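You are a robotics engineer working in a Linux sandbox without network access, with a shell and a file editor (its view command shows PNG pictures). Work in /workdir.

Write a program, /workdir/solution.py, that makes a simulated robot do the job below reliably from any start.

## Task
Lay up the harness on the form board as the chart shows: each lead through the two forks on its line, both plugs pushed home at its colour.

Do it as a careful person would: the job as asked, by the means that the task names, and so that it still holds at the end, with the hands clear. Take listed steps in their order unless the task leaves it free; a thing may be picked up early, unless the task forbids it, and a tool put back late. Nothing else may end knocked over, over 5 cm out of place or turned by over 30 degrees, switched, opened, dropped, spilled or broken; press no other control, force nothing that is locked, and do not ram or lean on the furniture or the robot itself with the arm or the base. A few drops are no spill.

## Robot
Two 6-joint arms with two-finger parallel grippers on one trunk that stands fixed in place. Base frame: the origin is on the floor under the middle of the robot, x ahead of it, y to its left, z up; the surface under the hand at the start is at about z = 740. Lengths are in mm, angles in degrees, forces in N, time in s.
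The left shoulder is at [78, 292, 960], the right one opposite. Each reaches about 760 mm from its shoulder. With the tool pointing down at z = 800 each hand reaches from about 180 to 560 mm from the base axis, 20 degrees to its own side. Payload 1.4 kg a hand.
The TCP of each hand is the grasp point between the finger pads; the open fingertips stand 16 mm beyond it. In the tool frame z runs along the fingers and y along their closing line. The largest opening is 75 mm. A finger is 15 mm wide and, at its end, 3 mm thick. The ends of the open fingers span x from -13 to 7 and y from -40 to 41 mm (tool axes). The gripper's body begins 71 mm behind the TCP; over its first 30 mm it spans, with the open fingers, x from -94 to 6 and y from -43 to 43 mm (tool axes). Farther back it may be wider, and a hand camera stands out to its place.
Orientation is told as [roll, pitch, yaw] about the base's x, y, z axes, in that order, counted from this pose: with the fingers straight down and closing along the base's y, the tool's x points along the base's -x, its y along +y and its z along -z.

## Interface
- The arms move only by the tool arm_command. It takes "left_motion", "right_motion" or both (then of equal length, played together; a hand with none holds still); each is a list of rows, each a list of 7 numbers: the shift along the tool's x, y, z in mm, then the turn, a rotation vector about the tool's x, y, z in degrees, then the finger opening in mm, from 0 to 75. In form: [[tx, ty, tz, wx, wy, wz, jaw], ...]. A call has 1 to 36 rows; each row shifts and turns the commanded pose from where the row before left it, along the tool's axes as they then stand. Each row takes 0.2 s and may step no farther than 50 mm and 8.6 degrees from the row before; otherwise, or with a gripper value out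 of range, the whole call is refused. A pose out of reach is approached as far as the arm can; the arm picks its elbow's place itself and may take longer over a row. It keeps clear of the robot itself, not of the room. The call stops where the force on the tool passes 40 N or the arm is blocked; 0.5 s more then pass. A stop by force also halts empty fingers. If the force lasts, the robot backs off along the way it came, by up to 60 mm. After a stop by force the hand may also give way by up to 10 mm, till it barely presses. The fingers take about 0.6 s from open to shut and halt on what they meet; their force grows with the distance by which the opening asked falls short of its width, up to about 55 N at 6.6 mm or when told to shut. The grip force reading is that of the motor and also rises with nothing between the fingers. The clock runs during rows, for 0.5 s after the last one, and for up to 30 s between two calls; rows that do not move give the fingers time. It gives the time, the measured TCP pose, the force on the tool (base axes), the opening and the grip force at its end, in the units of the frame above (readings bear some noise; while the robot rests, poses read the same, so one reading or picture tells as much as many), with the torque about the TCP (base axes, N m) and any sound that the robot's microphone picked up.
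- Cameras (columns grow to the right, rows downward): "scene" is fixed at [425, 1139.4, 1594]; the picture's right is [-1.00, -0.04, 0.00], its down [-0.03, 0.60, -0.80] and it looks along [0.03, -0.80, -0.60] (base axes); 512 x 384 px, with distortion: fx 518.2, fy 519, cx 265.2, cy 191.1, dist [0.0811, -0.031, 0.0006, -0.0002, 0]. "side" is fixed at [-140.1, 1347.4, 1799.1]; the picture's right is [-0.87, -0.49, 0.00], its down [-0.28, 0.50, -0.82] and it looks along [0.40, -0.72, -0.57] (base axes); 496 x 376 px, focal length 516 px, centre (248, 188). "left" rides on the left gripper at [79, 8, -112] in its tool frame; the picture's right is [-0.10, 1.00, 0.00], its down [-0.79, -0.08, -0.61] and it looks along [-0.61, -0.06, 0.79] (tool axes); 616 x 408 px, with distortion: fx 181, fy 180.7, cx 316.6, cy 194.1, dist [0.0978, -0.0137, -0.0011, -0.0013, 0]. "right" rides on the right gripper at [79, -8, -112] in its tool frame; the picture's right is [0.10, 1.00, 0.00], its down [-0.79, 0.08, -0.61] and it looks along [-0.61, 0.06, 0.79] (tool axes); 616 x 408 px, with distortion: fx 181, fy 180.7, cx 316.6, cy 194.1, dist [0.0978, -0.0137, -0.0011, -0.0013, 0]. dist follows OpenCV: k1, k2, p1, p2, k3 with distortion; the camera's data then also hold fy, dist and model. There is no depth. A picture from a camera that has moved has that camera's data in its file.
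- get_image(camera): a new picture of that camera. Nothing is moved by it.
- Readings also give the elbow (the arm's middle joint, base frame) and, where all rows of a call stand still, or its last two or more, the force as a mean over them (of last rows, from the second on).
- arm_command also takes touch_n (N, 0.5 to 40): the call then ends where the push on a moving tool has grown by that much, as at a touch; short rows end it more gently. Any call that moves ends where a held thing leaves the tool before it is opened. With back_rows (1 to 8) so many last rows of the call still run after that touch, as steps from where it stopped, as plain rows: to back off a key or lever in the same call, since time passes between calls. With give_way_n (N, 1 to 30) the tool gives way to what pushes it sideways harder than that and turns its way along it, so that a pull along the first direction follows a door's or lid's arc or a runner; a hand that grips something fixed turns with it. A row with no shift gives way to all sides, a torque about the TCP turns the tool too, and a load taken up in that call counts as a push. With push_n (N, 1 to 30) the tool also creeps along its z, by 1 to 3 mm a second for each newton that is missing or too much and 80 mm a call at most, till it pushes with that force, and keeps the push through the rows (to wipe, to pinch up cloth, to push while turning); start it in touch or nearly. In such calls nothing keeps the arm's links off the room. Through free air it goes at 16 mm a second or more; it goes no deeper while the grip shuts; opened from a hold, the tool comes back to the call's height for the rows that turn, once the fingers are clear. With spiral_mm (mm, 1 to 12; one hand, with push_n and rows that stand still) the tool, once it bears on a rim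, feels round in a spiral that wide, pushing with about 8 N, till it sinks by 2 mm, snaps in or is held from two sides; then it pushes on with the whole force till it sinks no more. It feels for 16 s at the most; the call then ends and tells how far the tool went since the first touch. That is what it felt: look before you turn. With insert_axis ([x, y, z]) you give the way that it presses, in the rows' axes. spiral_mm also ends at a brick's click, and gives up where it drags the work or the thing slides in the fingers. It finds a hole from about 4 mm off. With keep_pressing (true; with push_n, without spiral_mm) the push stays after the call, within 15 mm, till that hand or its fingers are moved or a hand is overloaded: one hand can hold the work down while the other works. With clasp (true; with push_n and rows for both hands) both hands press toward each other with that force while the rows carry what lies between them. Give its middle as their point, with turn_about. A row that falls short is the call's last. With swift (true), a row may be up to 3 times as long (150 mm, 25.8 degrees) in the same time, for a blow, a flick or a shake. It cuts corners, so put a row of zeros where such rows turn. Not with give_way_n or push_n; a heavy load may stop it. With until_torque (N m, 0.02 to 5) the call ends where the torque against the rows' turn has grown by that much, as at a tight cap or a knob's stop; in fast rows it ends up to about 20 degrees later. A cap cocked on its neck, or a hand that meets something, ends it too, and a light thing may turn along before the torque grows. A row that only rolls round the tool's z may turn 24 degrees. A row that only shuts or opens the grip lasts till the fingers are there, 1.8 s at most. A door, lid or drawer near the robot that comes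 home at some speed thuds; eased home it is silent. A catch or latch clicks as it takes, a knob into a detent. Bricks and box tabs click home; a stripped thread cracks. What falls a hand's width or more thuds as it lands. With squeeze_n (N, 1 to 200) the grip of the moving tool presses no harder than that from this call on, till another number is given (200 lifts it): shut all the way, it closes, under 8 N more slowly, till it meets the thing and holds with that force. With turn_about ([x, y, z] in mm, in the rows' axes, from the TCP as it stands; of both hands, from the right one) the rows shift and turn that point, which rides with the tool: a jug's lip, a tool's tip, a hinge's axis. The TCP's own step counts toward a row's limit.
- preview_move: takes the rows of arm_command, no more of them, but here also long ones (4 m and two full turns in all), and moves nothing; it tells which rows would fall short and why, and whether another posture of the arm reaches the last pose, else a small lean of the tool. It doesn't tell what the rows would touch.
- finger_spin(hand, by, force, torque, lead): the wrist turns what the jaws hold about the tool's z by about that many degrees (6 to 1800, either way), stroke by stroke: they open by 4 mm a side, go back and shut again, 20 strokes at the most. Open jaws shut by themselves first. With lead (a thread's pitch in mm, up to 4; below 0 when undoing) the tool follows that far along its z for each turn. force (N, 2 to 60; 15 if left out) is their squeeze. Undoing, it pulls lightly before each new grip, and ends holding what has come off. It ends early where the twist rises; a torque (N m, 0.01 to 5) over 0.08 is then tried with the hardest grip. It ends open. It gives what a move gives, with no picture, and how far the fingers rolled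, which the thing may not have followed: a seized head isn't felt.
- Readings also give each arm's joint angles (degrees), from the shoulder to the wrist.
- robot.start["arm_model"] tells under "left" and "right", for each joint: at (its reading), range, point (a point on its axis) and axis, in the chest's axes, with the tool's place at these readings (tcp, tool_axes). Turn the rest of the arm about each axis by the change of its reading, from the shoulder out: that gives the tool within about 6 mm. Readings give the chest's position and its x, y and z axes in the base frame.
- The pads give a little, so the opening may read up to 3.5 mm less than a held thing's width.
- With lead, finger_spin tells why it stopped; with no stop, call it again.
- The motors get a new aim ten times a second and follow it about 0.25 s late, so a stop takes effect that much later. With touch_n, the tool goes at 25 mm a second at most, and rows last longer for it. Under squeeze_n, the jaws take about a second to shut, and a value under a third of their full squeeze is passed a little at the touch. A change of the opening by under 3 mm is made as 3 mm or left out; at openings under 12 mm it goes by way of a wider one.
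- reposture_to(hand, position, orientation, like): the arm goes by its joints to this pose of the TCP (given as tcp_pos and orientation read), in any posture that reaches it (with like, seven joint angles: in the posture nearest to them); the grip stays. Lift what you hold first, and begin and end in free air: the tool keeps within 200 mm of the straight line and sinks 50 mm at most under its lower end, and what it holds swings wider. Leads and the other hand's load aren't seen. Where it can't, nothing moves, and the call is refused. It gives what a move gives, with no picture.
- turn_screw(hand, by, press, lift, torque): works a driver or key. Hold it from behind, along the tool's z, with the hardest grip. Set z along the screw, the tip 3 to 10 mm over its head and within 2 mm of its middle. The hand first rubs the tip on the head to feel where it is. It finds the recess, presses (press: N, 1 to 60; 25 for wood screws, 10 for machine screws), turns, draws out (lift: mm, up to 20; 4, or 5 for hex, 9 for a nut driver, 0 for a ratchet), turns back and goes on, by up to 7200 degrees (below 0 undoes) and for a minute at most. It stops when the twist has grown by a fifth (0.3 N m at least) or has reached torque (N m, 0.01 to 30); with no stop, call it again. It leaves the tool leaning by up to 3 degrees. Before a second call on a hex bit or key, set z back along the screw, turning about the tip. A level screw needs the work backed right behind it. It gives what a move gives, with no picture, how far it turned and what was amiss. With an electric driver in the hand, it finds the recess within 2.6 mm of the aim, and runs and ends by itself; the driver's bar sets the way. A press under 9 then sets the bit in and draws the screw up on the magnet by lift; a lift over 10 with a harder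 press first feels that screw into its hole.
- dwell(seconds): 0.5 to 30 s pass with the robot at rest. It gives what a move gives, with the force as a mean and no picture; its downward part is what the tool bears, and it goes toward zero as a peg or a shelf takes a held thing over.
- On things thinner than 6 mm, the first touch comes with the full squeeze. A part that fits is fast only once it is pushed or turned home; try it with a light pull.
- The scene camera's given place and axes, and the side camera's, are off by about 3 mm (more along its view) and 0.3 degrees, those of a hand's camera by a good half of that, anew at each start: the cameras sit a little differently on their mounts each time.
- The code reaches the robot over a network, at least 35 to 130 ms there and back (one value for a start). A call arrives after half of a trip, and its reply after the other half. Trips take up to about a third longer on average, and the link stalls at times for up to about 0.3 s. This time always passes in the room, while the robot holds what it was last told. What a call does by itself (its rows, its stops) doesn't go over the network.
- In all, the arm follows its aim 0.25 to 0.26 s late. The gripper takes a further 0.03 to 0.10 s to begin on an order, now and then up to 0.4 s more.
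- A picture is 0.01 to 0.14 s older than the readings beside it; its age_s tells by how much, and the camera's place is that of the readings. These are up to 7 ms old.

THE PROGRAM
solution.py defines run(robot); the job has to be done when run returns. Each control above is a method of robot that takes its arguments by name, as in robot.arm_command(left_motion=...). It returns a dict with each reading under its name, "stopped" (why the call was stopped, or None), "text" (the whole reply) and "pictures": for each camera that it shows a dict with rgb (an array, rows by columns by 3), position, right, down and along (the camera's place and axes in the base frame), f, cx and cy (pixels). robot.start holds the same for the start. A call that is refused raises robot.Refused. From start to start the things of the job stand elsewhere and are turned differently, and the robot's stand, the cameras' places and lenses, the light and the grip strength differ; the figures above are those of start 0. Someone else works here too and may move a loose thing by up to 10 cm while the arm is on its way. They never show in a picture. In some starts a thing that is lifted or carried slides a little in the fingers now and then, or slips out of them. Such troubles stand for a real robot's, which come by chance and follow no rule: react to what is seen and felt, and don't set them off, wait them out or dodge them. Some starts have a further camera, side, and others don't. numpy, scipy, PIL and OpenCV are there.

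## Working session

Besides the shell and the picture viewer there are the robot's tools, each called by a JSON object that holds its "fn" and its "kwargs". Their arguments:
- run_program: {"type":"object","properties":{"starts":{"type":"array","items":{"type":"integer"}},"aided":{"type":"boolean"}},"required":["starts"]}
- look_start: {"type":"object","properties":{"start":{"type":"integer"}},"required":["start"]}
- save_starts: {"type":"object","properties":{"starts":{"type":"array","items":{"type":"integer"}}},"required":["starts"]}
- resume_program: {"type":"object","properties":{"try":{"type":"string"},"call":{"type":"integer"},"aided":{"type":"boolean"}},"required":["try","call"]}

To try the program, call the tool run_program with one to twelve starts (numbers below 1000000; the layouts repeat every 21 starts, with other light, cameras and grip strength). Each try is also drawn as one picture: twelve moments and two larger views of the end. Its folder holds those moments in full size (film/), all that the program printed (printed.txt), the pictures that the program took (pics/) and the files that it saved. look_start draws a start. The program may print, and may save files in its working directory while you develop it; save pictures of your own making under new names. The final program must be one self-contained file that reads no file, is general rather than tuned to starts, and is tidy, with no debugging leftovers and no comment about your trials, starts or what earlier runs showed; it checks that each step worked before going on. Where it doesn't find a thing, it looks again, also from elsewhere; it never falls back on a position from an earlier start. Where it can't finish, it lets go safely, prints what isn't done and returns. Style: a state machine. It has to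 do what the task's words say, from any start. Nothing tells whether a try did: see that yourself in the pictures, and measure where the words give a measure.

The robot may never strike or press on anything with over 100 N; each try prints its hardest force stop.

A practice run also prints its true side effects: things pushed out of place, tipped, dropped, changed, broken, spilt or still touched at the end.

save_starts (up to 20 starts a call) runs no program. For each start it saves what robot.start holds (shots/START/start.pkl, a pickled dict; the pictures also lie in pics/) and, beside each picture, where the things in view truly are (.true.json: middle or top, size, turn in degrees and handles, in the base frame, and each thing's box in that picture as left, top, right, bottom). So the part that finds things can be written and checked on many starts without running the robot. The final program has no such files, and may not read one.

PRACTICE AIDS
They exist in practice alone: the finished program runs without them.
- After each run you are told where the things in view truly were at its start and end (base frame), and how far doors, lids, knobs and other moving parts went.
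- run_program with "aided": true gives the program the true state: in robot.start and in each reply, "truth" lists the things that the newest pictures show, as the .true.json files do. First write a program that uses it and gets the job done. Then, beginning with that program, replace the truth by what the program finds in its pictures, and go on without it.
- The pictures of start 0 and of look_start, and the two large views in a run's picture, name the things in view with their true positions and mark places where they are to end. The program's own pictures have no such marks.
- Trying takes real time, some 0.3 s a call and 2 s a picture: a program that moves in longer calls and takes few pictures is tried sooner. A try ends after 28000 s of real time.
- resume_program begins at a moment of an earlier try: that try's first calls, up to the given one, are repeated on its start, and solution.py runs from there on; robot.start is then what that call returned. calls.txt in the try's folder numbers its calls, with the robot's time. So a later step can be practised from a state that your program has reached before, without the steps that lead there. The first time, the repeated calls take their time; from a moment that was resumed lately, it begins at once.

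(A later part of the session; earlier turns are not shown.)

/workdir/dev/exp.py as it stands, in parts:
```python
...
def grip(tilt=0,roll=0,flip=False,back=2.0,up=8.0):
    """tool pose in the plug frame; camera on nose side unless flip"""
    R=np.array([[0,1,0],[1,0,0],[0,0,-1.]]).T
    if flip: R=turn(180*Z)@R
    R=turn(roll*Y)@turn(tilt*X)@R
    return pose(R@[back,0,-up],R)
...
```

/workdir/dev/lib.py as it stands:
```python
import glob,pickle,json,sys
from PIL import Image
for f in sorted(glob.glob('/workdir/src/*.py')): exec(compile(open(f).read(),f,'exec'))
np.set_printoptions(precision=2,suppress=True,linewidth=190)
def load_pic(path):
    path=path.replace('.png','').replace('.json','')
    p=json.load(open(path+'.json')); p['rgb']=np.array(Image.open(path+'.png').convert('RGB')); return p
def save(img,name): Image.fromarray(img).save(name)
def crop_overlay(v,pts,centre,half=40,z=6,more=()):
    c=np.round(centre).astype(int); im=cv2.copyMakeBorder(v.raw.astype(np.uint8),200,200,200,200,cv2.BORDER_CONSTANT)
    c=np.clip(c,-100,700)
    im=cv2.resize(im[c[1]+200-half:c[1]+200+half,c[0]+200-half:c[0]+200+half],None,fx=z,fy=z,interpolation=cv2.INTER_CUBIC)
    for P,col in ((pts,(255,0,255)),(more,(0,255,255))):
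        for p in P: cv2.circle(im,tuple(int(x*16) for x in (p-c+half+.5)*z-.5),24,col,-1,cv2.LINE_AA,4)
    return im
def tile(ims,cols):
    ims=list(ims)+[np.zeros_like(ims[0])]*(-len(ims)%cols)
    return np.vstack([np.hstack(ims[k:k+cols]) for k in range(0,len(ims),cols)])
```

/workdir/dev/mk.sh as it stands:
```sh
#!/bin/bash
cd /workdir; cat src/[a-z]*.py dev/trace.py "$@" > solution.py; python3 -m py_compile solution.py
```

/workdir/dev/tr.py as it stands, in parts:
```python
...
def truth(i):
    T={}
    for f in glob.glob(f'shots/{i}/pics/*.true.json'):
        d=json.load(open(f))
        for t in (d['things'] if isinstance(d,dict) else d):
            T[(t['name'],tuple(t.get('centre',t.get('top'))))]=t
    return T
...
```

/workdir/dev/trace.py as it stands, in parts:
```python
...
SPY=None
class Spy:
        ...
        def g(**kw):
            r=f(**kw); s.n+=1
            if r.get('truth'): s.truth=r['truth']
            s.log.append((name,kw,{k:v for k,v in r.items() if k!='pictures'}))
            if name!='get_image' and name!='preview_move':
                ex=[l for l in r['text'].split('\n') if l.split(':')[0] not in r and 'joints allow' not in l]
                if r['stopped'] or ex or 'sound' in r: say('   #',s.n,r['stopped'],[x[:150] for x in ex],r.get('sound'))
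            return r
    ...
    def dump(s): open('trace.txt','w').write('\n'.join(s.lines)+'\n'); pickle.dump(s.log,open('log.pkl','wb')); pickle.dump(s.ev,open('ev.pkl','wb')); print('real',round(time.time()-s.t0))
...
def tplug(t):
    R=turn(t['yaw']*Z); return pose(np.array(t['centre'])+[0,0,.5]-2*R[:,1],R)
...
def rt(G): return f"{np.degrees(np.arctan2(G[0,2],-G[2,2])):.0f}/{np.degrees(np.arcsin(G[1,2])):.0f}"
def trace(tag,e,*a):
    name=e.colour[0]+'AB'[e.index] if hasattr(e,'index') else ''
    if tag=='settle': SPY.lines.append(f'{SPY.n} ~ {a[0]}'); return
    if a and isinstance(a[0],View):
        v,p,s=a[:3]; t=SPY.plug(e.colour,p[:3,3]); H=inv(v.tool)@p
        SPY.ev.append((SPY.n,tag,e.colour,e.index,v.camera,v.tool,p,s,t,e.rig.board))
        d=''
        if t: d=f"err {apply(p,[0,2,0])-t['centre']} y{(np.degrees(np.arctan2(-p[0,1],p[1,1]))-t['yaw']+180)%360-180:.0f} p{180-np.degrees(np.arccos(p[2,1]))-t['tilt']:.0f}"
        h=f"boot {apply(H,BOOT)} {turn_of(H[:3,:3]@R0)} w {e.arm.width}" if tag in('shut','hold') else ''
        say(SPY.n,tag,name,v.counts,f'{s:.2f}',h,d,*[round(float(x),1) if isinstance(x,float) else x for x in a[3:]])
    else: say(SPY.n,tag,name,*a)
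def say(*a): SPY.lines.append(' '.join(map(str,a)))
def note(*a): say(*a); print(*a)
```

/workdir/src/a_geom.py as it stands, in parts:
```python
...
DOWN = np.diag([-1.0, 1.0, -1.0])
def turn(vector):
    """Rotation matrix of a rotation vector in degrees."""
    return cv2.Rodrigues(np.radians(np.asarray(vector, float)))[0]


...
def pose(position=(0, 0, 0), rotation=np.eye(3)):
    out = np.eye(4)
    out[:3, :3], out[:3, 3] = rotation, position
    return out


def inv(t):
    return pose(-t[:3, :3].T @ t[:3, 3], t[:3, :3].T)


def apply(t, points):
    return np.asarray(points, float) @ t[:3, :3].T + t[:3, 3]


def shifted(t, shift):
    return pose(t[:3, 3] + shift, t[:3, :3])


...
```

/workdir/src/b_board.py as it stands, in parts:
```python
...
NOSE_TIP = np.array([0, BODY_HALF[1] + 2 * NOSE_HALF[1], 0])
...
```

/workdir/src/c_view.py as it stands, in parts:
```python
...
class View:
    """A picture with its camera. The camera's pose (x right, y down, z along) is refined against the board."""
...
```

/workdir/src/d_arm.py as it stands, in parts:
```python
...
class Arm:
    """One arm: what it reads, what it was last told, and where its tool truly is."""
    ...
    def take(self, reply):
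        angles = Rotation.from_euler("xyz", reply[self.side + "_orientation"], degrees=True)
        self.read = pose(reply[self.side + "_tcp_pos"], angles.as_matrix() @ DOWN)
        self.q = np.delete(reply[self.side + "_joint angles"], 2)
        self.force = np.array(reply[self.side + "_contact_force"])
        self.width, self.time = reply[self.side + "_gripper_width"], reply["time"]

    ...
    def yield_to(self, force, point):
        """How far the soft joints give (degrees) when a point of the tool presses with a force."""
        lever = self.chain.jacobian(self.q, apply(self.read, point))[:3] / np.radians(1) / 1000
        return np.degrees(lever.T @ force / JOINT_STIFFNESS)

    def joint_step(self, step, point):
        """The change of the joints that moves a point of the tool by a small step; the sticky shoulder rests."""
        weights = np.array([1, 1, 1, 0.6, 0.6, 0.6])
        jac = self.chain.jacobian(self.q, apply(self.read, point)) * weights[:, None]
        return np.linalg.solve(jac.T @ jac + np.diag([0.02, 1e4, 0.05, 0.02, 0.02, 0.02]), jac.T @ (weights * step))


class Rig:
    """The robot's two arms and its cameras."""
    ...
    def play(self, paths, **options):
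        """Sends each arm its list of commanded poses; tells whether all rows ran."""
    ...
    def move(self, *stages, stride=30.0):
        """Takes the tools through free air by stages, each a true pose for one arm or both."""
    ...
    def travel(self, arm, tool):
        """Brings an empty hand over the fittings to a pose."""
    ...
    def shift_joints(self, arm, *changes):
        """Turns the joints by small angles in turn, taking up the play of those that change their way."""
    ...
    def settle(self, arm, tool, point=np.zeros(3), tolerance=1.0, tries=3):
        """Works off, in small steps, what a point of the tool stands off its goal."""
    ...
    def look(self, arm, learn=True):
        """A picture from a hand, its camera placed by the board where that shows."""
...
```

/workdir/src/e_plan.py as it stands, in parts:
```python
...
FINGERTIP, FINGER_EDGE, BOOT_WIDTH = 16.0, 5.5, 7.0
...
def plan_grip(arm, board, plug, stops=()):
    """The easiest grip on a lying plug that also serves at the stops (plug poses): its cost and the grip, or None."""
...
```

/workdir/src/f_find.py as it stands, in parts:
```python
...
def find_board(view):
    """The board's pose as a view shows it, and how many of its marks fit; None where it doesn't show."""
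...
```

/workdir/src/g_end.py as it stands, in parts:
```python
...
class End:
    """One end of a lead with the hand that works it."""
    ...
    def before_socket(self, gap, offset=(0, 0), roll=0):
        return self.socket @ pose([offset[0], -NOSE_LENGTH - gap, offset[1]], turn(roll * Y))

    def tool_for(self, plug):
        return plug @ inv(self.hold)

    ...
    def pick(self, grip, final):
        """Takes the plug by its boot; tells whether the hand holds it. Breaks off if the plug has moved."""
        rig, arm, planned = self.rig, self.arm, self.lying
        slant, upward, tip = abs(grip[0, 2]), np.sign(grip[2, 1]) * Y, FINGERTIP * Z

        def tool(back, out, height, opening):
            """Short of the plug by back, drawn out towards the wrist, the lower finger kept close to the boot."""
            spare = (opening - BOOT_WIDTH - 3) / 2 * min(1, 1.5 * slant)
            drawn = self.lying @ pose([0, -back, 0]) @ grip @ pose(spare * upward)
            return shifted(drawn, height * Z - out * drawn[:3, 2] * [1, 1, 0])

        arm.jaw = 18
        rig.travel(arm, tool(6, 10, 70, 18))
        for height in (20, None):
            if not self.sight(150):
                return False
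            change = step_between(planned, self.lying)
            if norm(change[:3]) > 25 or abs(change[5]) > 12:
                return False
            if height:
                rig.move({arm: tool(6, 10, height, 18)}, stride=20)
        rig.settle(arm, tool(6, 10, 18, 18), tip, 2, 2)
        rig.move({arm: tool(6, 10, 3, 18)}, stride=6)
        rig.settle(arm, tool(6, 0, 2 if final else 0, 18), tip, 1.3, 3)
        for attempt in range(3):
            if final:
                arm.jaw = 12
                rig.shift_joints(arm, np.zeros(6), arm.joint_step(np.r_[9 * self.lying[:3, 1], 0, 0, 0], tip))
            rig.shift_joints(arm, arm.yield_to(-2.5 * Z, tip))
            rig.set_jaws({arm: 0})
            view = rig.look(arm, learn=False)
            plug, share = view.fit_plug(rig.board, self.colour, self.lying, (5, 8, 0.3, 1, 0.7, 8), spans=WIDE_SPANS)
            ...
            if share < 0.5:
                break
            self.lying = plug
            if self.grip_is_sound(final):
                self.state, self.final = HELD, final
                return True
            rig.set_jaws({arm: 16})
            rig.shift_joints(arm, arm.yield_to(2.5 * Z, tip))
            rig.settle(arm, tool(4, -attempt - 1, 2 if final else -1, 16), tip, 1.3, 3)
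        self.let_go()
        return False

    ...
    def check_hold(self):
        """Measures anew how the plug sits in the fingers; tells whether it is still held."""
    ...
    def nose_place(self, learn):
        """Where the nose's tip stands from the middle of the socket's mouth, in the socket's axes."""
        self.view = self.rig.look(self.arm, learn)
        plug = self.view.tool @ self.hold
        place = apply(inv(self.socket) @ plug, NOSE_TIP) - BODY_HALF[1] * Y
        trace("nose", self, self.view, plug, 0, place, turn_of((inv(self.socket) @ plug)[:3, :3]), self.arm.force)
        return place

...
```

{"fn": "run_program", "kwargs": {"starts": [0,9,14,3], "aided": true}}

```text
start 0: the program ran to its end; ended at 777 s after 633 calls; force stops 0; side effects: none; picture: runs/016_start0/film.png
truly, at the start (base frame, mm): red lead middle [383.0, 181.0, 743.0]; red plug middle [416.0, 424.0, 747.0], turned -8.0 degrees; red plug middle [350.0, -61.0, 747.0], turned 172.0 degrees; blue lead middle [689.0, -54.0, 743.0]; blue plug middle [744.0, 248.0, 747.0], turned -9.0 degrees; blue plug middle [648.0, -358.0, 747.0], turned 170.0 degrees; yellow lead middle [694.0, 65.0, 743.0]; yellow plug middle [698.0, 355.0, 747.0], turned -10.0 degrees; yellow plug middle [715.0, -224.0, 747.0], turned 167.0 degrees; green lead middle [379.0, -75.0, 743.0]; green plug middle [396.0, 160.0, 747.0], turned -4.0 degrees; green plug middle [361.0, -309.0, 747.0], turned 176.0 degrees
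truly, at the end (base frame, mm): red lead middle [386.0, 136.0, 743.0]; red plug middle [409.0, 380.0, 747.0], turned -7.0 degrees; red plug middle [373.0, -109.0, 747.0], turned 177.0 degrees; blue lead middle [546.0, 66.0, 758.0]; blue plug middle [464.0, 306.0, 772.0], turned 1.0 degrees; blue plug middle [577.0, -195.0, 759.0], turned -155.0 degrees; yellow lead middle [539.0, 104.0, 760.0]; yellow plug middle [665.0, 365.0, 749.0], turned -34.0 degrees; yellow plug middle [507.0, -183.0, 759.0], turned -173.0 degrees; green lead middle [500.0, 99.0, 758.0]; green plug middle [508.0, 307.0, 772.0], turned 1.0 degrees; green plug middle [456.0, -77.0, 759.0], turned -149.0 degrees
42 pick red 1 True -35/0 False
74 pick red 1 True -35/0 False
109 pick red 1 True -35/0 False
125 pick green 1 True -5/0 True
147 pick green 0 True 0/0 True
208 insert green 0 2 True [ 0.  -0.8  1. ]
263 insert green 1 3 False [ -5.  -12.2 -13. ]
275 pick blue 1 True -25/0 True
314 pick blue 0 True 40/0 False
337 pick blue 0 True 40/0 True
383 insert blue 0 1 True [ 1.  -1.8  1. ]
461 insert blue 1 3 False [-19.  -23.2 -13. ]
491 pick yellow 1 False -40/-10 True
504 pick yellow 0 True 30/0 True
514 pick yellow 1 True 0/0 False
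528 pick yellow 1 True 0/0 True
589 insert yellow 0 3 False [ 22.   -9.8 -13. ]
631 insert yellow 1 3 False [ -3.  -15.2 -13. ]
real 1601

start 9: the program ran to its end; ended at 443 s after 358 calls; force stops 1, the hardest at 40 N; side effects: none; picture: runs/016_start9/film.png
truly, at the start (base frame, mm): red lead middle [365.0, 224.0, 743.0]; red plug middle [378.0, 469.0, 747.0], turned -3.0 degrees; red plug middle [352.0, -20.0, 747.0], turned 177.0 degrees; blue lead middle [649.0, -125.0, 743.0]; blue plug middle [667.0, 182.0, 747.0], turned -3.0 degrees; blue plug middle [632.0, -432.0, 747.0], turned 177.0 degrees; yellow lead middle [707.0, 115.0, 743.0]; yellow plug middle [698.0, 412.0, 747.0], turned 2.0 degrees; yellow plug middle [716.0, -182.0, 747.0], turned -178.0 degrees; green lead middle [373.0, -90.0, 743.0]; green plug middle [390.0, 145.0, 747.0], turned -4.0 degrees; green plug middle [357.0, -325.0, 747.0], turned 176.0 degrees
truly, at the end (base frame, mm): red lead middle [373.0, 196.0, 743.0]; red plug middle [377.0, 441.0, 747.0], turned -2.0 degrees; red plug middle [367.0, -49.0, 747.0], turned 177.0 degrees; blue lead middle [668.0, -130.0, 743.0]; blue plug middle [712.0, 174.0, 747.0], turned -6.0 degrees; blue plug middle [643.0, -436.0, 747.0], turned 178.0 degrees; yellow lead middle [731.0, 112.0, 743.0]; yellow plug middle [698.0, 407.0, 747.0], turned 9.0 degrees; yellow plug middle [759.0, -184.0, 748.0], turned -175.0 degrees; green lead middle [382.0, -91.0, 743.0]; green plug middle [406.0, 143.0, 747.0], turned -4.0 degrees; green plug middle [357.0, -325.0, 747.0], turned 175.0 degrees
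44 pick red 1 True -30/0 False
82 pick red 1 True -30/0 False
120 pick red 1 True -30/0 False
132 pick green 1 True 0/0 True
153 pick green 0 True 0/0 False
186 pick green 0 True 0/0 False
218 pick green 0 True 0/0 False
236 pick blue 1 True -20/0 True
273 pick blue 0 True 35/0 False
306 pick blue 0 True 30/0 False
310 pick blue 0 True 35/0 False
338 pick yellow 1 False -35/-20 False
340 pick yellow 1 False -45/0 False
355 pick yellow 1 False -50/0 False
real 709

start 14: the program ran to its end; ended at 476 s after 400 calls; force stops 1, the hardest at 40 N; side effects: none; picture: runs/016_start14/film.png
truly, at the start (base frame, mm): red lead middle [375.0, 175.0, 743.0]; red plug middle [388.0, 419.0, 747.0], turned -3.0 degrees; red plug middle [362.0, -70.0, 747.0], turned 177.0 degrees; blue lead middle [659.0, -89.0, 743.0]; blue plug middle [666.0, 218.0, 747.0], turned -1.0 degrees; blue plug middle [652.0, -397.0, 747.0], turned 179.0 degrees; yellow lead middle [777.0, 43.0, 743.0]; yellow plug middle [788.0, 338.0, 747.0], turned -2.0 degrees; yellow plug middle [768.0, -250.0, 748.0], turned 166.0 degrees; green lead middle [387.0, -238.0, 743.0]; green plug middle [386.0, -3.0, 747.0], turned 0.0 degrees; green plug middle [389.0, -473.0, 747.0], turned -180.0 degrees
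truly, at the end (base frame, mm): red lead middle [540.0, 43.0, 756.0]; red plug middle [564.0, 245.0, 759.0], turned -11.0 degrees; red plug middle [632.0, -144.0, 759.0], turned -163.0 degrees; blue lead middle [661.0, -96.0, 743.0]; blue plug middle [670.0, 211.0, 747.0], turned 2.0 degrees; blue plug middle [648.0, -403.0, 747.0], turned 179.0 degrees; yellow lead middle [780.0, 43.0, 743.0]; yellow plug middle [788.0, 338.0, 747.0], turned -2.0 degrees; yellow plug middle [801.0, -250.0, 747.0], turned -178.0 degrees; green lead middle [503.0, 35.0, 762.0]; green plug middle [509.0, 252.0, 772.0], turned 3.0 degrees
19 pick red 1 True -25/0 True
30 pick red 0 True 5/0 True
79 insert red 0 3 False [  7.  -12.8 -13. ]
130 insert red 1 3 False [-23.  -14.2 -13. ]
145 pick green 1 True 0/0 True
165 pick green 0 True 0/0 True
184 insert green 0 0 True [ 1.  -5.8  0. ]
224 insert green 1 1 True [ 1.  -1.2  1. ]
237 pick blue 1 True -20/0 True
276 pick blue 0 True 30/0 False
315 pick blue 0 True 30/0 False
354 pick blue 0 True 30/0 False
393 pick yellow 1 False -50/-10 False
397 pick yellow 1 False -50/-10 False
real 759

start 3: the program ran to its end; ended at 749 s after 639 calls; force stops 4, the hardest at 40 N; side effects: none; picture: runs/016_start3/film.png
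truly, at the start (base frame, mm): red lead middle [370.0, 97.0, 743.0]; red plug middle [380.0, 342.0, 747.0], turned -2.0 degrees; red plug middle [360.0, -148.0, 747.0], turned 178.0 degrees; blue lead middle [733.0, -159.0, 743.0]; blue plug middle [768.0, 145.0, 747.0], turned -6.0 degrees; blue plug middle [688.0, -460.0, 747.0], turned 177.0 degrees; yellow lead middle [690.0, 5.0, 743.0]; yellow plug middle [666.0, 299.0, 747.0], turned 7.0 degrees; yellow plug middle [765.0, -273.0, 748.0], turned -146.0 degrees; green lead middle [389.0, -286.0, 743.0]; green plug middle [385.0, -50.0, 747.0], turned 1.0 degrees; green plug middle [392.0, -521.0, 747.0], turned -179.0 degrees
truly, at the end (base frame, mm): red lead middle [541.0, -58.0, 759.0]; red plug middle [552.0, 151.0, 771.0], turned 0.0 degrees; red plug middle [608.0, -258.0, 773.0], turned -179.0 degrees; blue lead middle [737.0, -171.0, 743.0]; blue plug middle [784.0, 132.0, 747.0], turned -12.0 degrees; blue plug middle [708.0, -477.0, 747.0], turned 174.0 degrees; yellow lead middle [705.0, 15.0, 743.0]; yellow plug middle [689.0, 311.0, 747.0], turned 1.0 degrees; yellow plug middle [767.0, -271.0, 748.0], turned -151.0 degrees; green lead middle [496.0, -57.0, 759.0]; green plug middle [508.0, 157.0, 773.0], turned -2.0 degrees; green plug middle [478.0, -242.0, 759.0], turned -139.0 degrees
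17 pick red 1 True -20/0 True
39 pick red 0 True 20/0 True
118 insert red 0 3 False [-2.  -6.8 -1. ]
181 insert red 1 3 True [ 0.  -0.2  1. ]
196 pick green 1 True 5/0 True
235 pick green 0 True 15/0 False
249 pick green 0 True 10/0 True
353 insert green 0 3 False [ 0.  -0.8  1. ]
405 insert green 1 3 False [-26.    3.8 -13. ]
445 pick blue 1 True -30/0 False
467 pick blue 1 True -35/0 True
503 pick blue 0 False 60/-10 False
no grip blue 0
519 pick yellow 1 False -40/0 True
557 pick yellow 0 True 30/-10 False
596 pick yellow 0 True 30/0 False
634 pick yellow 0 True 30/0 False
real 1534
```

```bash
cd /workdir && sed -n 1,45p runs/016_start0/trace.txt | cut -c1-175; echo ...; awk '$1>=147 && $1<=263' runs/016_start0/trace.txt | cut -c1-175
```

```text
8 sight rB (165, 196) 0.76  err [-0.2 -0.4  0.5] y-0 p1
10 sight rB (158, 207) 0.79  err [-0.4 -0.4  0.4] y-1 p1
10 ~ [ 0.3  3.2 -0.4 -0.5 -0.8 -0.9]
11 ~ [-0.2 -0.   1.  -0.9 -0.1 -0.6]
12 ~ [ 4.8 -3.3 -1.4 -0.3  0.3  0.1]
13 ~ [ 0.8 -1.2 -0.4 -0.1  0.2 -0.2]
14 ~ [-0.4  0.3  0.2 -0.2  0.1 -0.1]
18 shut rB (147, 206) 0.77 boot [ 1.   0.1 15.1] [-33.9  -0.7  -1.2] w 7.0 err [-1.3  0.4 -0.4] y-1 p2 [0.2 0.2 2.5]
20 ~ [ 0.9  3.5 -0.4  0.3 -0.4  1.8]
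21 ~ [ 0.8  0.7 -0.9  0.4 -0.3  0.6]
22 ~ [ 1.   0.6 -0.3  0.3  0.   0.5]
26 shut rB (147, 203) 0.77 boot [ 1.3  0.1 15.3] [-34.5  -1.1  -1.3] w 6.9 err [-0.7 -0.2 -0.2] y-2 p3 [-0.1  0.5  2.5]
28 ~ [ 2.1  2.6 -0.5  0.7  0.2  1.9]
29 ~ [ 1.5  0.9 -0.4  1.1 -0.2  0.5]
30 ~ [ 1.3  1.2 -0.3  1.2 -0.3  0.5]
35 shut rB (143, 200) 0.72 boot [ 1.5  0.2 15.2] [-34.8  -0.7  -0.3] w 6.9 err [-0.8 -0.8  0. ] y-2 p3 [-0.4  1.3  3.7]
37 ~ [ 2.7  2.  -0.3  0.7  0.4  0.7]
38 ~ [ 1.7  1.1 -0.1  0.6  0.   0.3]
39 ~ [ 0.9  1.4 -0.3  0.5 -0.1  0.4]
42 pick red 1 True -35/0 False
44 sight rB (155, 185) 0.91  err [-0.7  0.   1.1] y-1 p4
46 sight rB (149, 195) 0.87  err [-0.9 -0.   1. ] y-1 p4
46 ~ [ 2.6  1.4 -1.3  0.4 -0.6 -0.7]
47 ~ [-1.5 -0.9  0.9 -0.9  0.1 -0.2]
48 ~ [ 3.6 -2.3 -1.7 -0.4  0.2  0.2]
49 ~ [-1.3 -0.  -1.  -0.4  0.3 -0.1]
50 ~ [-1.   0.4 -0.6 -0.3  0.3 -0.1]
54 shut rB (147, 194) 0.77 boot [ 1.5  0.2 15.6] [-34.9  -1.2  -1.4] w 6.8 err [-1.4 -0.1  0.2] y-2 p4 [-0.4 -0.6  2.4]
56 ~ [ 2.3  2.4 -0.8  0.7  0.6  2.1]
57 ~ [ 0.4 -0.9 -0.8  0.9  0.   0.5]
61 shut rB (149, 195) 0.79 boot [ 2.4  0.2 15.8] [-34.9  -2.2  -0.8] w 6.5 err [-1.6 -0.7  0.6] y-2 p4 [-0.5 -0.3  3. ]
63 ~ [ 2.4  1.5 -0.8  1.8  0.5  1.7]
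64 ~ [-1.   0.5 -0.3  0.1  0.1 -0.1]
68 shut rB (148, 195) 0.81 boot [ 1.8  0.1 14.9] [-34.4  -2.3  -1.6] w 6.8 err [-1.8 -0.5  2.3] y-2 p4 [-0.5  0.2  3.8]
70 ~ [ 2.8  2.   0.5  1.6 -0.   2.6]
71 ~ [ 0.5  1.8  1.1 -0.   0.2  0.1]
72 ~ [ 0.4 -0.8 -0.  -0.1 -0.1 -0.3]
74 pick red 1 True -35/0 False
76 sight rB (162, 186) 0.93  err [-1.1 -0.6  2.3] y-2 p5
78 sight rB (146, 185) 0.85  err [-1.6 -0.7  2.2] y-2 p4
78 ~ [ 1.8  1.5 -2.3  0.5 -0.2 -0.8]
79 ~ [-2.1  0.6 -1.  -0.4  0.  -0.2]
81 ~ [ 5.5  0.9 -0.8  0.1  0.  -0.1]
82 ~ [-0.3 -1.4 -1.  -0.4  0.3  0.1]
83 ~ [-0.7 -0.7  0.4 -0.5  0.1 -0.3]
...
147 shut gA (191, 225) 0.71 boot [2.2 1.5 9.6] [-1.  -1.6 -2. ] w 6.9 err [-1.1 -0.7  0.5] y0 p-2 [ 0.  -1.5  4.7]
147 pick green 0 True 0/0 True
150 hold gA (184, 234) 0.79 boot [2.  1.8 9.5] [-1.5 -2.3 -1.5] w 6.9 err [-0.4 -0.4 -1.1] y-1 p-2
151 hold gB (192, 211) 0.80 boot [ 1.6 -0.2 11.3] [-4.3 -1.3 -0. ] w 6.8 err [ 0.3 -0.2 -0.3] y-0 p-2
154 hold gA (171, 178) 0.85 boot [2.2 1.8 9.6] [-1.7 -1.9 -1.5] w 6.8 err [-0.3 -0.5 -0.7] y-0 p-3
154 ~ [ 2.3 14.5 -0.4 -0.3  0.   0.4]
155 ~ [-2.1  0.2 -1.   0.1  0.3 -0.1]
156 ~ [ 1.3  0.2  1.2 -0.  -0.2 -0.1]
158 nose gA (167, 175) 0.00  err [-0.5 -0.5 -0.9] y-1 p-2 [-2.6 -4.3 -2.9] [0.  0.3 0.2] [-0.7  0.3 -1.2]
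158 ~ [ 2.5  0.3  1.7 -0.  -0.3 -0.2]
159 ~ [-3.7 -0.3 -3.   0.1  0.2  0.1]
160 ~ [-1.3  1.  -0.1  0.1  0.1  0.1]
162 nose gA (167, 178) 0.00  err [ 0.1  0.3 -1.2] y-1 p-2 [-3.  -2.5 -3.1] [0.2 0.4 0.3] [ 1.6 -0.3 -1.8]
162 ~ [ 3.  -1.5  2.  -0.2 -0.4 -0.2]
163 ~ [ 0.1 -0.  -0.9 -0.  -0.3  0.1]
164 ~ [-1.8  0.6 -0.3  0.   0.2  0.1]
166 nose gA (168, 179) 0.00  err [-0.2 -0.3 -1.2] y-0 p-3 [-4.5 -2.1 -3.1] [0.3 0.5 0.5] [ 0.4 -0.3  0.2]
166 ~ [ 4.5 -1.7  2.  -0.3 -0.6 -0.5]
167 ~ [-3.8  0.4 -2.4  0.1  0.5  0. ]
168 ~ [ 0.1 -0.1  0.2  0.  -0.1  0. ]
169 nose gA (166, 176) 0.00  err [ 0.2  0.2 -1.5] y0 p-2 [-1.9 -2.6 -1.4] [0.1 0.3 0.1] [1.4 0.8 0. ]
171 nose gA (171, 178) 0.00  err [-0.4 -0.4 -1.4] y-0 p-2 [-3.4 -0.2 -1.2] [ 0.6  0.7 -0.1] [  0.4 -11.   -0.5]
173 ~ [-0.4  4.6 -2.6  0.2  0.2 -0.2]
174 ~ [-1.5  2.  -0.5  0.4  0.8 -0. ]
175 ~ [ 2.4  0.5 -0.9  0.1  0.1  0.4]
177 nose gA (164, 174) 0.00  err [-0.  -0.6 -0.9] y-0 p-2 [-0.9 -5.4  1. ] [-0.3 -0.7 -0.3] [ 0.6 -0.2  0.3]
179 nose gA (168, 181) 0.00  err [-0.4  0.1  0.6] y-0 p1 [-0.3  6.3  0.8] [ 0.4 -0.6 -0.3] [-0.8 -8.9  0.6]
181 nose gA (172, 186) 0.00  err [-0.4 -0.6  0.4] y-0 p3 [-0.2 11.6  1.9] [ 1.2 -0.4 -0.4] [  0.9 -22.8  -2.2]
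181 seated gA (172, 186) 0.50  err [-0.4  0.3 -1. ] y-0 p2 12.5
183 nose gA (179, 193) 0.00  err [-0.4 -0.5  0.7] y-1 p2 [-0.1 11.7  1.2] [ 1.2 -0.4 -0.8] [  1.2 -29.3  -3.2]
183 seated gA (179, 193) 0.50  err [-0.4  0.7  0. ] y-0 p1 12.9
185 ~ [ -0.8 -11.9  -5.1   0.    0.7  -0.5]
186 ~ [  0.5 -12.2  -3.4  -1.1   0.4  -0.6]
187 ~ [  0.5 -10.7  -3.1  -2.1  -0.1  -0.6]
189 nose gA (169, 181) 0.00  err [-0.5 -0.1  0.4] y1 p3 [-1.  11.   1.5] [ 2.5 -0.   1.1] [-1.6  7.3  0.9]
189 ~ [  1.  -14.3  -4.1  -2.5  -0.   -1.1]
190 ~ [  0.2 -13.7  -4.1  -2.6   0.1  -0.8]
191 ~ [ -0.1 -13.1  -5.2  -3.4   0.2  -0.5]
193 nose gA (188, 199) 0.00  err [-1.1 -0.8  0.7] y1 p4 [-1.2 10.3  2.5] [ 4.3 -0.2  0.2] [ 0.3  8.8 -0.5]
193 ~ [  1.2 -13.4  -5.3  -4.2   0.2  -0.2]
194 ~ [ -0.3 -13.2  -7.2  -4.2  -0.2   0. ]
195 ~ [ -0.7 -13.3  -6.   -4.7   0.2   0.3]
197 nose gA (186, 198) 0.00  err [-0.6 -1.4  0.6] y-0 p4 [-0.5  9.7  2.6] [ 4.8 -0.6 -0.2] [-0.5  8.8 -0.5]
197 ~ [  0.4 -13.   -5.5  -4.7   0.6   0.1]
198 ~ [ -0.9 -13.1  -6.3  -4.4   0.6   0. ]
199 ~ [ -0.8 -13.2  -6.6  -4.2   0.5   0. ]
201 nose gA (183, 198) 0.00  err [-0.2 -0.7  1.5] y0 p5 [-0.3  9.5  3.3] [ 4.4 -0.6  0. ] [-1.   7.4 -1.3]
203 nose gA (186, 197) 0.00  err [-0.1 -0.8  1.7] y-1 p5 [-0.3  9.3  3.6] [ 4.4 -0.7  0.4] [-1.8 -0.1 -0.5]
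205 nose gA (187, 200) 0.00  err [-0.2 -1.3  1.5] y0 p5 [-0.3 10.8  3.6] [ 5.1 -0.7  0.1] [  0.1 -15.    0.3]
205 seated gA (187, 200) 0.60  err [-0.2  0.3  0. ] y0 p0 12.5
208 insert green 0 2 True [ 0.  -0.8  1. ]
211 hold gB (157, 170) 0.76 boot [ 1.7 -0.4 11.5] [-4.7 -1.5  0.3] w 6.6 err [ 0.4 -0.1 -1. ] y0 p-2
211 ~ [  1.1 -12.3  -1.6   0.2  -0.6   0.6]
212 ~ [ 0.2  0.7  5.3  0.3 -0.5 -0.2]
213 ~ [ 0.1 -0.9  1.4  0.2 -0.3 -0. ]
215 nose gB (163, 174) 0.00  err [-0.2  0.3 -1.2] y0 p-2 [ 0.1 -5.5  1.8] [ 0.1 -0.2  0.3] [-0.3 -0.6 -1.1]
215 ~ [ 0.1 -1.3 -3.1  0.1 -0.2 -0.2]
216 ~ [-1.4 -1.2 -1.3  0.1 -0.1  0. ]
217 ~ [-0.4  1.7  0.5  0.2 -0.2  0.2]
219 nose gB (146, 161) 0.00  err [ 0.1 -0.1 -1.2] y-0 p-2 [ 0.1 -2.1 -0.1] [ 0.2 -0.1 -0.4] [ 0.1 -1.3  0. ]
221 nose gB (153, 168) 0.00  err [ 0.4 -0.1 -1.3] y-0 p-3 [ 0.7 -0.1 -1. ] [ 0.7 -0.2 -0.3] [ 1.   9.7 -0.7]
223 ~ [-5.7 -8.8 -7.9 -1.5  1.7  0.7]
224 ~ [-1.5 -0.2 -0.9 -0.4  0.1  0.1]
225 ~ [-1.  -0.4  0.1 -0.3  0.2 -0.1]
227 nose gB (160, 174) 0.00  err [-0.   0.9 -1.7] y0 p-4 [ 2.9 -1.1 -1.6] [ 0.3 -0.3  0.3] [ 0.8  0.2 -0.2]
227 ~ [ 3.1  2.9  2.5  0.3 -0.3 -0.2]
228 ~ [-1.5 -2.3 -2.8 -0.3  0.3  0.1]
229 ~ [-2.5  0.1  0.6 -0.3  0.4  0.2]
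231 nose gB (149, 164) 0.00  err [ 0.3  0.8 -1.4] y0 p-4 [ 1.6 -2.  -0.3] [ 0.2 -0.2  0.2] [ 0.7 -0.7 -0.1]
231 ~ [ 1.9  1.9  1.2  0.2 -0.2 -0.2]
232 ~ [ 0.9 -0.4  0.8  0.1 -0.1 -0.1]
233 ~ [-0.9  0.1 -1.9  0.  -0.   0.2]
235 nose gB (155, 168) 0.00  err [-0.4 -0.  -1.3] y0 p-4 [ 0.4 -3.2 -0.3] [-0.1  0.2  0.1] [ 0.  -0.2 -0.3]
235 ~ [ 0.5  0.7  1.2 -0.1  0.2 -0.1]
236 ~ [ 0.  -1.5 -0.3 -0.2 -0.  -0.1]
237 ~ [-0.9  0.6 -0.6  0.   0.1  0. ]
239 nose gB (153, 167) 0.00  err [ 0.   0.4 -1.1] y0 p-4 [-0.1 -3.6  1.9] [0.  0.1 0.2] [-1.6 -1.1  0.7]
241 nose gB (156, 170) 0.00  err [ 0.1  0.2 -1.2] y0 p-4 [ 0.9 -0.4  2. ] [ 0.7 -0.4  0.1] [-0.8  9.6 -0.5]
243 ~ [-0.2 -7.2 -3.9 -0.8  0.6  0.3]
244 ~ [ 1.5 -0.1 -0.4 -0.1  0.1 -0.4]
245 ~ [ 0.9  0.7 -0.9 -0.   0.2 -0.1]
247 nose gB (151, 165) 0.00  err [ 0.4  0.8 -0.9] y0 p-3 [ 0.5 -4.  -3.1] [-0.4  0.3  0.4] [ 0.9  0.5 -0.7]
249 nose gB (156, 167) 0.00  err [ 0.   0.5 -1.8] y-0 p-5 [ 0.7  1.3 -3.7] [ 0.3 -0.1  0.6] [-2.4  7.8 -0.7]
251 nose gB (146, 159) 0.00  err [ 0.4  0.6 -2.4] y-0 p-8 [ 0.3  1.2 -5.7] [-0.7 -0.7  0.6] [0.4 8.4 1.8]
253 ~ [-4.7 -4.2 -5.2 -2.1  1.  -0.8]
254 ~ [-2.5 -1.1 -3.1 -0.2  0.7 -0.1]
255 ~ [ 2.8  1.7  2.7 -0.  -0.1 -0.1]
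257 nose gB (152, 167) 0.00  err [-0.3  0.2 -2. ] y0 p-7 [-0.7 -2.4 -0.1] [-0.3  0.4  0.1] [-1.3 -1.1 -0.3]
259 nose gB (159, 171) 0.00  err [-0.1  0.1 -2.2] y0 p-8 [ 1.  -0.3 -2.1] [ 0.4 -0.2  0.3] [-1.7  8.  -1. ]
263 insert green 1 3 False [ -5.  -12.2 -13. ]
```

```bash
cd /workdir && cat > dev/jl.py <<'E'
import sys
exec(open('dev/lib.py').read())
d,side,lo,hi=sys.argv[1],sys.argv[2],int(sys.argv[3]),int(sys.argv[4])
L=pickle.load(open(f'runs/{d}/log.pkl','rb'))
st=pickle.load(open(f'shots/{int(d.split("start")[1])}/start.pkl','rb'))
a=Arm(side,st)
for i,(n,kw,r) in enumerate(L[:hi]):
    if n!='arm_command': continue
    q0=a.q; c0=a.aim; p0=a.read[:3,3]; pc=a.command[:3,3]
    a.take(r)
    if side+'_motion' in kw:
        for row in kw[side+'_motion']: a.command=a.command@pose(row[:3],turn(row[3:6]))
        if r['stopped'] or 'out of reach' in r['text']: a.command=a.read
        if i+1>=lo: print(i+1,'dc',(a.aim-c0)[:5],'dq',(a.q-q0)[:5].round(1),'lag',(a.aim-a.q)[:5],'dp',(a.read[:3,3]-p0).round(1))
E
python3 dev/jl.py 016_start0 left 154 178; python3 dev/jl.py 016_start0 right 211 240
```

```text
155 dc [-1.94 -1.65  0.42 -0.35 -0.27] dq [-1.9 -0.1  0.  -0.3 -0.3] lag [-0.16 -0.74  0.35 -0.17 -0.2 ] dp [ 3.8 14.3  0.8]
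156 dc [ 0.03 -0.    0.28  0.53  0.02] dq [ 0.   0.   0.6 -0.1  0. ] lag [-0.13 -0.74  0.03  0.45 -0.18] dp [-3.3  0.  -2.2]
157 dc [-0.04 -0.   -0.9   0.14  0.04] dq [-0.1  0.  -0.1  0.2  0. ] lag [-0.07 -0.74 -0.77  0.39 -0.14] dp [-0.2  0.3  0.3]
159 dc [-0.06 -0.   -0.43  0.12  0.06] dq [-0.1  0.  -1.1  0.5  0. ] lag [-0.02 -0.74 -0.11  0.01 -0.08] dp [5.2 0.5 4.8]
160 dc [ 0.39 -0.    1.39 -0.75  0.01] dq [ 0.2  0.   0.7 -0.5  0. ] lag [ 0.17 -0.74  0.58 -0.24 -0.06] dp [-2.4 -1.3 -2.9]
161 dc [-0.34 -0.    0.07  0.6   0.63] dq [-0.2  0.   0.6  0.   0.2] lag [ 0.02 -0.74  0.05  0.36  0.37] dp [-3.5  2.3 -2.1]
163 dc [ 0.38 -0.   -1.16  0.13 -0.06] dq [ 0.2  0.  -0.7  0.5 -0.1] lag [ 0.2  -0.74 -0.41 -0.01  0.41] dp [ 2.  -1.6  2.9]
164 dc [-0.01 -0.    0.83 -0.79 -0.01] dq [ 0.   0.   0.1 -0.6  0.1] lag [ 0.19 -0.74  0.32 -0.21  0.31] dp [ 1.8 -0.6 -0.5]
165 dc [-0.03 -0.    0.12  0.64  0.03] dq [0.  0.  0.7 0.3 0. ] lag [ 0.16 -0.74 -0.26  0.13  0.33] dp [-5.1  1.4 -2.6]
167 dc [ 0.09 -0.   -1.22 -0.06 -0.67] dq [ 0.  -0.1 -1.2  0.1 -0.1] lag [ 0.25 -0.64 -0.28 -0.03 -0.23] dp [ 6.7 -2.1  4.7]
168 dc [ 0.05  0.    1.25 -0.05  0.05] dq [ 0.1  0.   0.8 -0.2  0. ] lag [ 0.19 -0.64  0.17  0.12 -0.19] dp [-3.8  0.5 -2.6]
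170 dc [-3.95  1.48  0.43  2.35  9.61] dq [-0.8  0.1  0.2  0.6  0.9] lag [-2.96  0.75  0.41  1.87  8.52] dp [-2.9  9.4 -0.8]
172 dc [  3.93  -2.76  -1.03  -2.72 -10.14] dq [ 0.6 -0.5 -0.5 -0.3 -1.1] lag [ 0.37 -1.51 -0.12 -0.55 -0.52] dp [ 4.8 -9.   4.4]
173 dc [ 0.7   0.   -0.04 -0.13 -0.07] dq [ 0.6 -0.1 -0.1  0.   0. ] lag [ 0.47 -1.41 -0.06 -0.68 -0.59] dp [-0.6 -4.9  1.1]
174 dc [-0.79  0.    1.28 -0.57  0.06] dq [-0.3 -0.4  1.3 -1.5 -0.1] lag [-0.02 -1.01 -0.08  0.25 -0.42] dp [ 0.8  2.6 -1.9]
175 dc [-0.16  0.    0.2   0.62  0.69] dq [ 0.  -0.3  0.5  0.5  0.2] lag [-0.19 -0.71 -0.38  0.38  0.06] dp [-4.1  1.4  0.1]
176 dc [-0.17  0.    0.12 -1.15 -0.67] dq [-0.2  0.   0.  -0.6 -0.2] lag [-0.15 -0.71 -0.26 -0.17 -0.4 ] dp [ 2.8  0.1 -0.2]
178 dc [-4.02  1.48  0.44  2.83  9.67] dq [-1.6  0.2  0.3  0.2  1.2] lag [-2.58  0.57 -0.12  2.47  8.06] dp [-0.9 16.1 -1.3]
212 dc [-1.47 -4.67  6.34 -4.    0.87] dq [-1.2 -2.3  5.9 -4.   0.1] lag [-0.24 -0.99 -0.09 -0.6   0.26] dp [ -0.1 -13.9  -6.4]
213 dc [ 0.36 -0.   -1.77  1.73  0.24] dq [ 0.1 -0.3 -0.3  0.4  0. ] lag [ 0.03 -0.69 -1.57  0.73  0.5 ] dp [0.2 1.5 4. ]
214 dc [-0.06 -0.   -0.26  0.39  0.13] dq [ 0.  -0.1 -0.9  1.   0.1] lag [-0.03 -0.59 -0.92  0.12  0.53] dp [1.1 0.4 4.3]
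216 dc [-0.43  0.    1.32 -1.27 -0.02] dq [-0.2  0.   0.4 -0.5  0.1] lag [-0.26 -0.59 -0.01 -0.65  0.42] dp [ 1.5 -1.4 -1.3]
217 dc [-0.02 -0.    0.36 -0.09  0.01] dq [-0.2 -0.1  0.6 -0.4  0. ] lag [-0.08 -0.49 -0.25 -0.34  0.42] dp [-0.8 -2.9 -1.8]
218 dc [ 0.48 -0.   -0.74  0.05 -0.01] dq [ 0.3  0.  -0.2  0.2  0.1] lag [ 0.1  -0.49 -0.79 -0.49  0.31] dp [-0.9  2.4  1. ]
220 dc [-3.36  2.02  2.1   8.76  7.24] dq [-0.6  0.1  0.4  0.6  0.7] lag [-2.66  1.42  0.91  7.67  6.85] dp [ 0.1 -8.2 -1. ]
222 dc [ 3.45 -3.29 -2.65 -9.02 -7.78] dq [ 0.5 -1.  -0.4 -1.2 -0.8] lag [ 0.28 -0.87 -1.34 -0.15 -0.12] dp [ 3.8 11.1  7.7]
223 dc [ 0.54  0.   -0.18 -0.48 -0.08] dq [ 0.4 -0.3 -0.5 -0.3 -0.1] lag [ 0.43 -0.57 -1.02 -0.33 -0.1 ] dp [1.8 6.  3.9]
224 dc [-0.96  1.76  2.01  0.76 -0.21] dq [-0.5  0.6  0.8  0.6 -0.2] lag [-0.04  0.59  0.2  -0.17 -0.12] dp [-4.3 -8.4 -7.9]
225 dc [ 0.44  0.    0.32 -0.51  0.75] dq [ 0.2  0.   0.4 -0.3  0.2] lag [ 0.21  0.59  0.12 -0.38  0.43] dp [-0.7  0.2 -1.1]
226 dc [0.05 0.   0.03 0.6  0.07] dq [ 0.1  0.   1.  -0.2  0.1] lag [ 0.16  0.59 -0.85  0.42  0.4 ] dp [-4.1 -2.2 -3.6]
228 dc [ 0.01  0.   -1.39  0.04 -0.03] dq [ 0.   0.  -1.7  0.7  0. ] lag [ 0.17  0.59 -0.54 -0.25  0.37] dp [4.4 3.9 6.4]
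229 dc [-0.37  0.    1.36 -0.8  -0.  ] dq [-0.3  0.   0.8 -0.8  0. ] lag [ 0.1   0.59  0.02 -0.25  0.36] dp [ 1.1 -2.4 -3.4]
230 dc [ 0.48 -0.   -0.04  0.97 -0.01] dq [0.3 0.  0.4 0.2 0. ] lag [ 0.28  0.59 -0.42  0.52  0.35] dp [-4.2 -0.5 -1.5]
232 dc [ 0.02  0.   -1.03 -0.5  -0.06] dq [ 0.   0.  -0.2  0.1  0. ] lag [ 0.29  0.59 -1.25 -0.08  0.29] dp [0.6 0.9 0.8]
233 dc [-0.38 -0.   -0.21  0.56 -0.01] dq [-0.1  0.1 -0.7  0.6  0. ] lag [ 0.01  0.49 -0.76 -0.11  0.29] dp [ 2.  -0.5  2.8]
234 dc [ 0.36  0.    1.07 -0.82 -0.03] dq [ 0.1 -0.1  0.8 -1.   0. ] lag [ 0.27  0.59 -0.49  0.06  0.25] dp [-1.4  0.8 -3.7]
236 dc [-0.    0.   -0.94  0.66 -0.63] dq [ 0.1  0.1 -0.6  0.7 -0.1] lag [ 0.17  0.49 -0.83  0.03 -0.28] dp [0.2 1.3 2.5]
237 dc [-0.37  0.    0.77 -0.04  0.71] dq [-0.2  0.   0.1 -0.1  0.2] lag [ 0.    0.49 -0.16  0.09  0.23] dp [ 1.  -2.   0.1]
238 dc [ 0.37  0.    0.13 -0.5  -0.07] dq [ 0.2  0.  -0.1  0.1  0. ] lag [ 0.17  0.49  0.08 -0.51  0.16] dp [-0.9  1.4 -0.1]
240 dc [-3.49  0.74  1.53  8.94  7.27] dq [-0.7  0.4 -0.4  1.4  0.6] lag [-2.62  0.84  2.01  7.03  6.83] dp [ 0.4 -9.6 -0.4]
```

```bash
cd /workdir && python3 - <<'E'
s=open('src/g_end.py').read()
i=s.index("        slant, upward, tip ="); j=s.index("        arm.jaw = 18\n")
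s=s[:i]+'''        slant, tip = abs(grip[0, 2]), FINGERTIP * Z

        def tool(back, out, height, opening):
            """Short of the plug by back, drawn out towards the wrist, the open lower finger at that height."""
            drawn = self.lying @ pose([0, -back, 0]) @ grip
            return shifted(drawn, (height + slant * (opening - BOOT_WIDTH) / 2) * Z - out * drawn[:3, 2] * [1, 1, 0])

'''+s[j:]
s=s.replace("rig.settle(arm, tool(6, 0, 2 if final else 0, 18), tip, 1.3, 3)","rig.settle(arm, tool(6, 0, 1 if final else 0, 18), tip, 1.8, 2)")
s=s.replace("rig.settle(arm, tool(4, -attempt - 1, 2 if final else -1, 16), tip, 1.3, 3)","rig.settle(arm, tool(4, -2 * attempt - 2, 1 if final else -1, 16), tip, 1.8, 2)")
open('src/g_end.py','w').write(s)
s=open('dev/trace.py').read()
s=s.replace("""        h=f"boot""","""        if t and tag=='nose':
            ax=turn(t['yaw']*Z)@turn((t['tilt']-90)*X)@Y; d+=f" TRUE {apply(inv(e.socket),t['centre']+24*ax)-14*Y} p{t['tilt']-90}"
        h=f"boot""")
open('dev/trace.py','w').write(s)
E
cat > dev/pre.py <<'E'


def setup(robot):
    robot=Spy(robot); rig=Rig(robot)
    Bs=[find_board(View(robot.start['pictures'][c])) for c in ('scene','side') if c in robot.start['pictures']]
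    rig.board=pose([530,50*round(np.mean([b[0][1,3] for b in Bs if b])/50),752])
    T=robot.truth['things'] if isinstance(robot.truth,dict) else robot.truth
    def end(col,i):
        e=End(rig,col,i); e.lying=sorted([tplug(t) for t in T if t['name']==col+' plug'],key=lambda p:-p[1,3])[i]; return e
    return robot,rig,end
def park(rig,a): rig.travel(a,pose(np.array([400,0,930])+300*a.outward,turn(-a.outward[1]*90*Z)@DOWN))
def take(e):
    rig=e.rig
    for k in range(3):
        if e.lying is None: return False
        f=plan_grip(e.arm,rig.board,e.lying,e.stops); g=f or plan_grip(e.arm,rig.board,e.lying)
        if not g: note('no grip',e.colour,e.index); return False
        ok=e.pick(g[1],bool(f)); note(SPY.n,'pick',e.colour,e.index,bool(f),rt(g[1]),ok)
        if ok: return True
E
cat > dev/e12.py <<'E'


def run(robot):
    robot,rig,end=setup(robot)
    try:
        y=rig.board[1,3]
        e=end('red',1) if y!=0 else end('green',1)
        arm=e.arm; rig.look(arm); park(rig,arm); rig.look(arm)
        if not take(e): return
        rig.move({arm:shifted(arm.tool,120*Z)},{arm:e.tool_for(shifted(e.before_socket(18),80*Z))},{arm:e.tool_for(e.before_socket(18))},stride=20)
        way=e.socket[:3,1]
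        for mode in ('spiral','sweep'):
          for off in ((0,2),(2.5,-3),(-3,0)):
            e.check_hold(); nose=apply(e.hold,NOSE_TIP); say('----',mode,off)
            off=np.array(off)+(0,0) if mode=='spiral' else np.array([off[0]/2,3])
            goal=e.tool_for(e.before_socket(3,off)); rig.move({arm:goal},stride=6); rig.settle(arm,goal,nose,1.5,2); place=e.nose_place(True)
            if mode=='spiral':
                t0=arm.time
                rig.play({arm:[arm.command]*2},push_n=9,spiral_mm=5,insert_axis=[float(x) for x in e.hold[:3,1]]); say('time',arm.time-t0); arm.command=arm.read; arm.sense*=0
                e.nose_place(False)
            else:
                ahead,press=arm.joint_step(np.r_[way,0,0,0],nose),arm.yield_to(way,nose)
                rig.shift_joints(arm,(1-place[1])*ahead,2*ahead+2.5*press); e.nose_place(False)
                down=arm.yield_to(-Z,nose)
                for k in range(3):
                    rig.shift_joints(arm,1.3*down); p=e.nose_place(False)
                    if p[1]>3: break
                rig.shift_joints(arm,-1.3*(k+1)*down+6*press); e.nose_place(False)
            rig.move({arm:shifted(arm.tool,-14*way)},{arm:e.tool_for(e.before_socket(18))},stride=5)
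    finally: robot.dump()
E
bash dev/mk.sh dev/pre.py dev/e12.py
```

```text
(no output)
```

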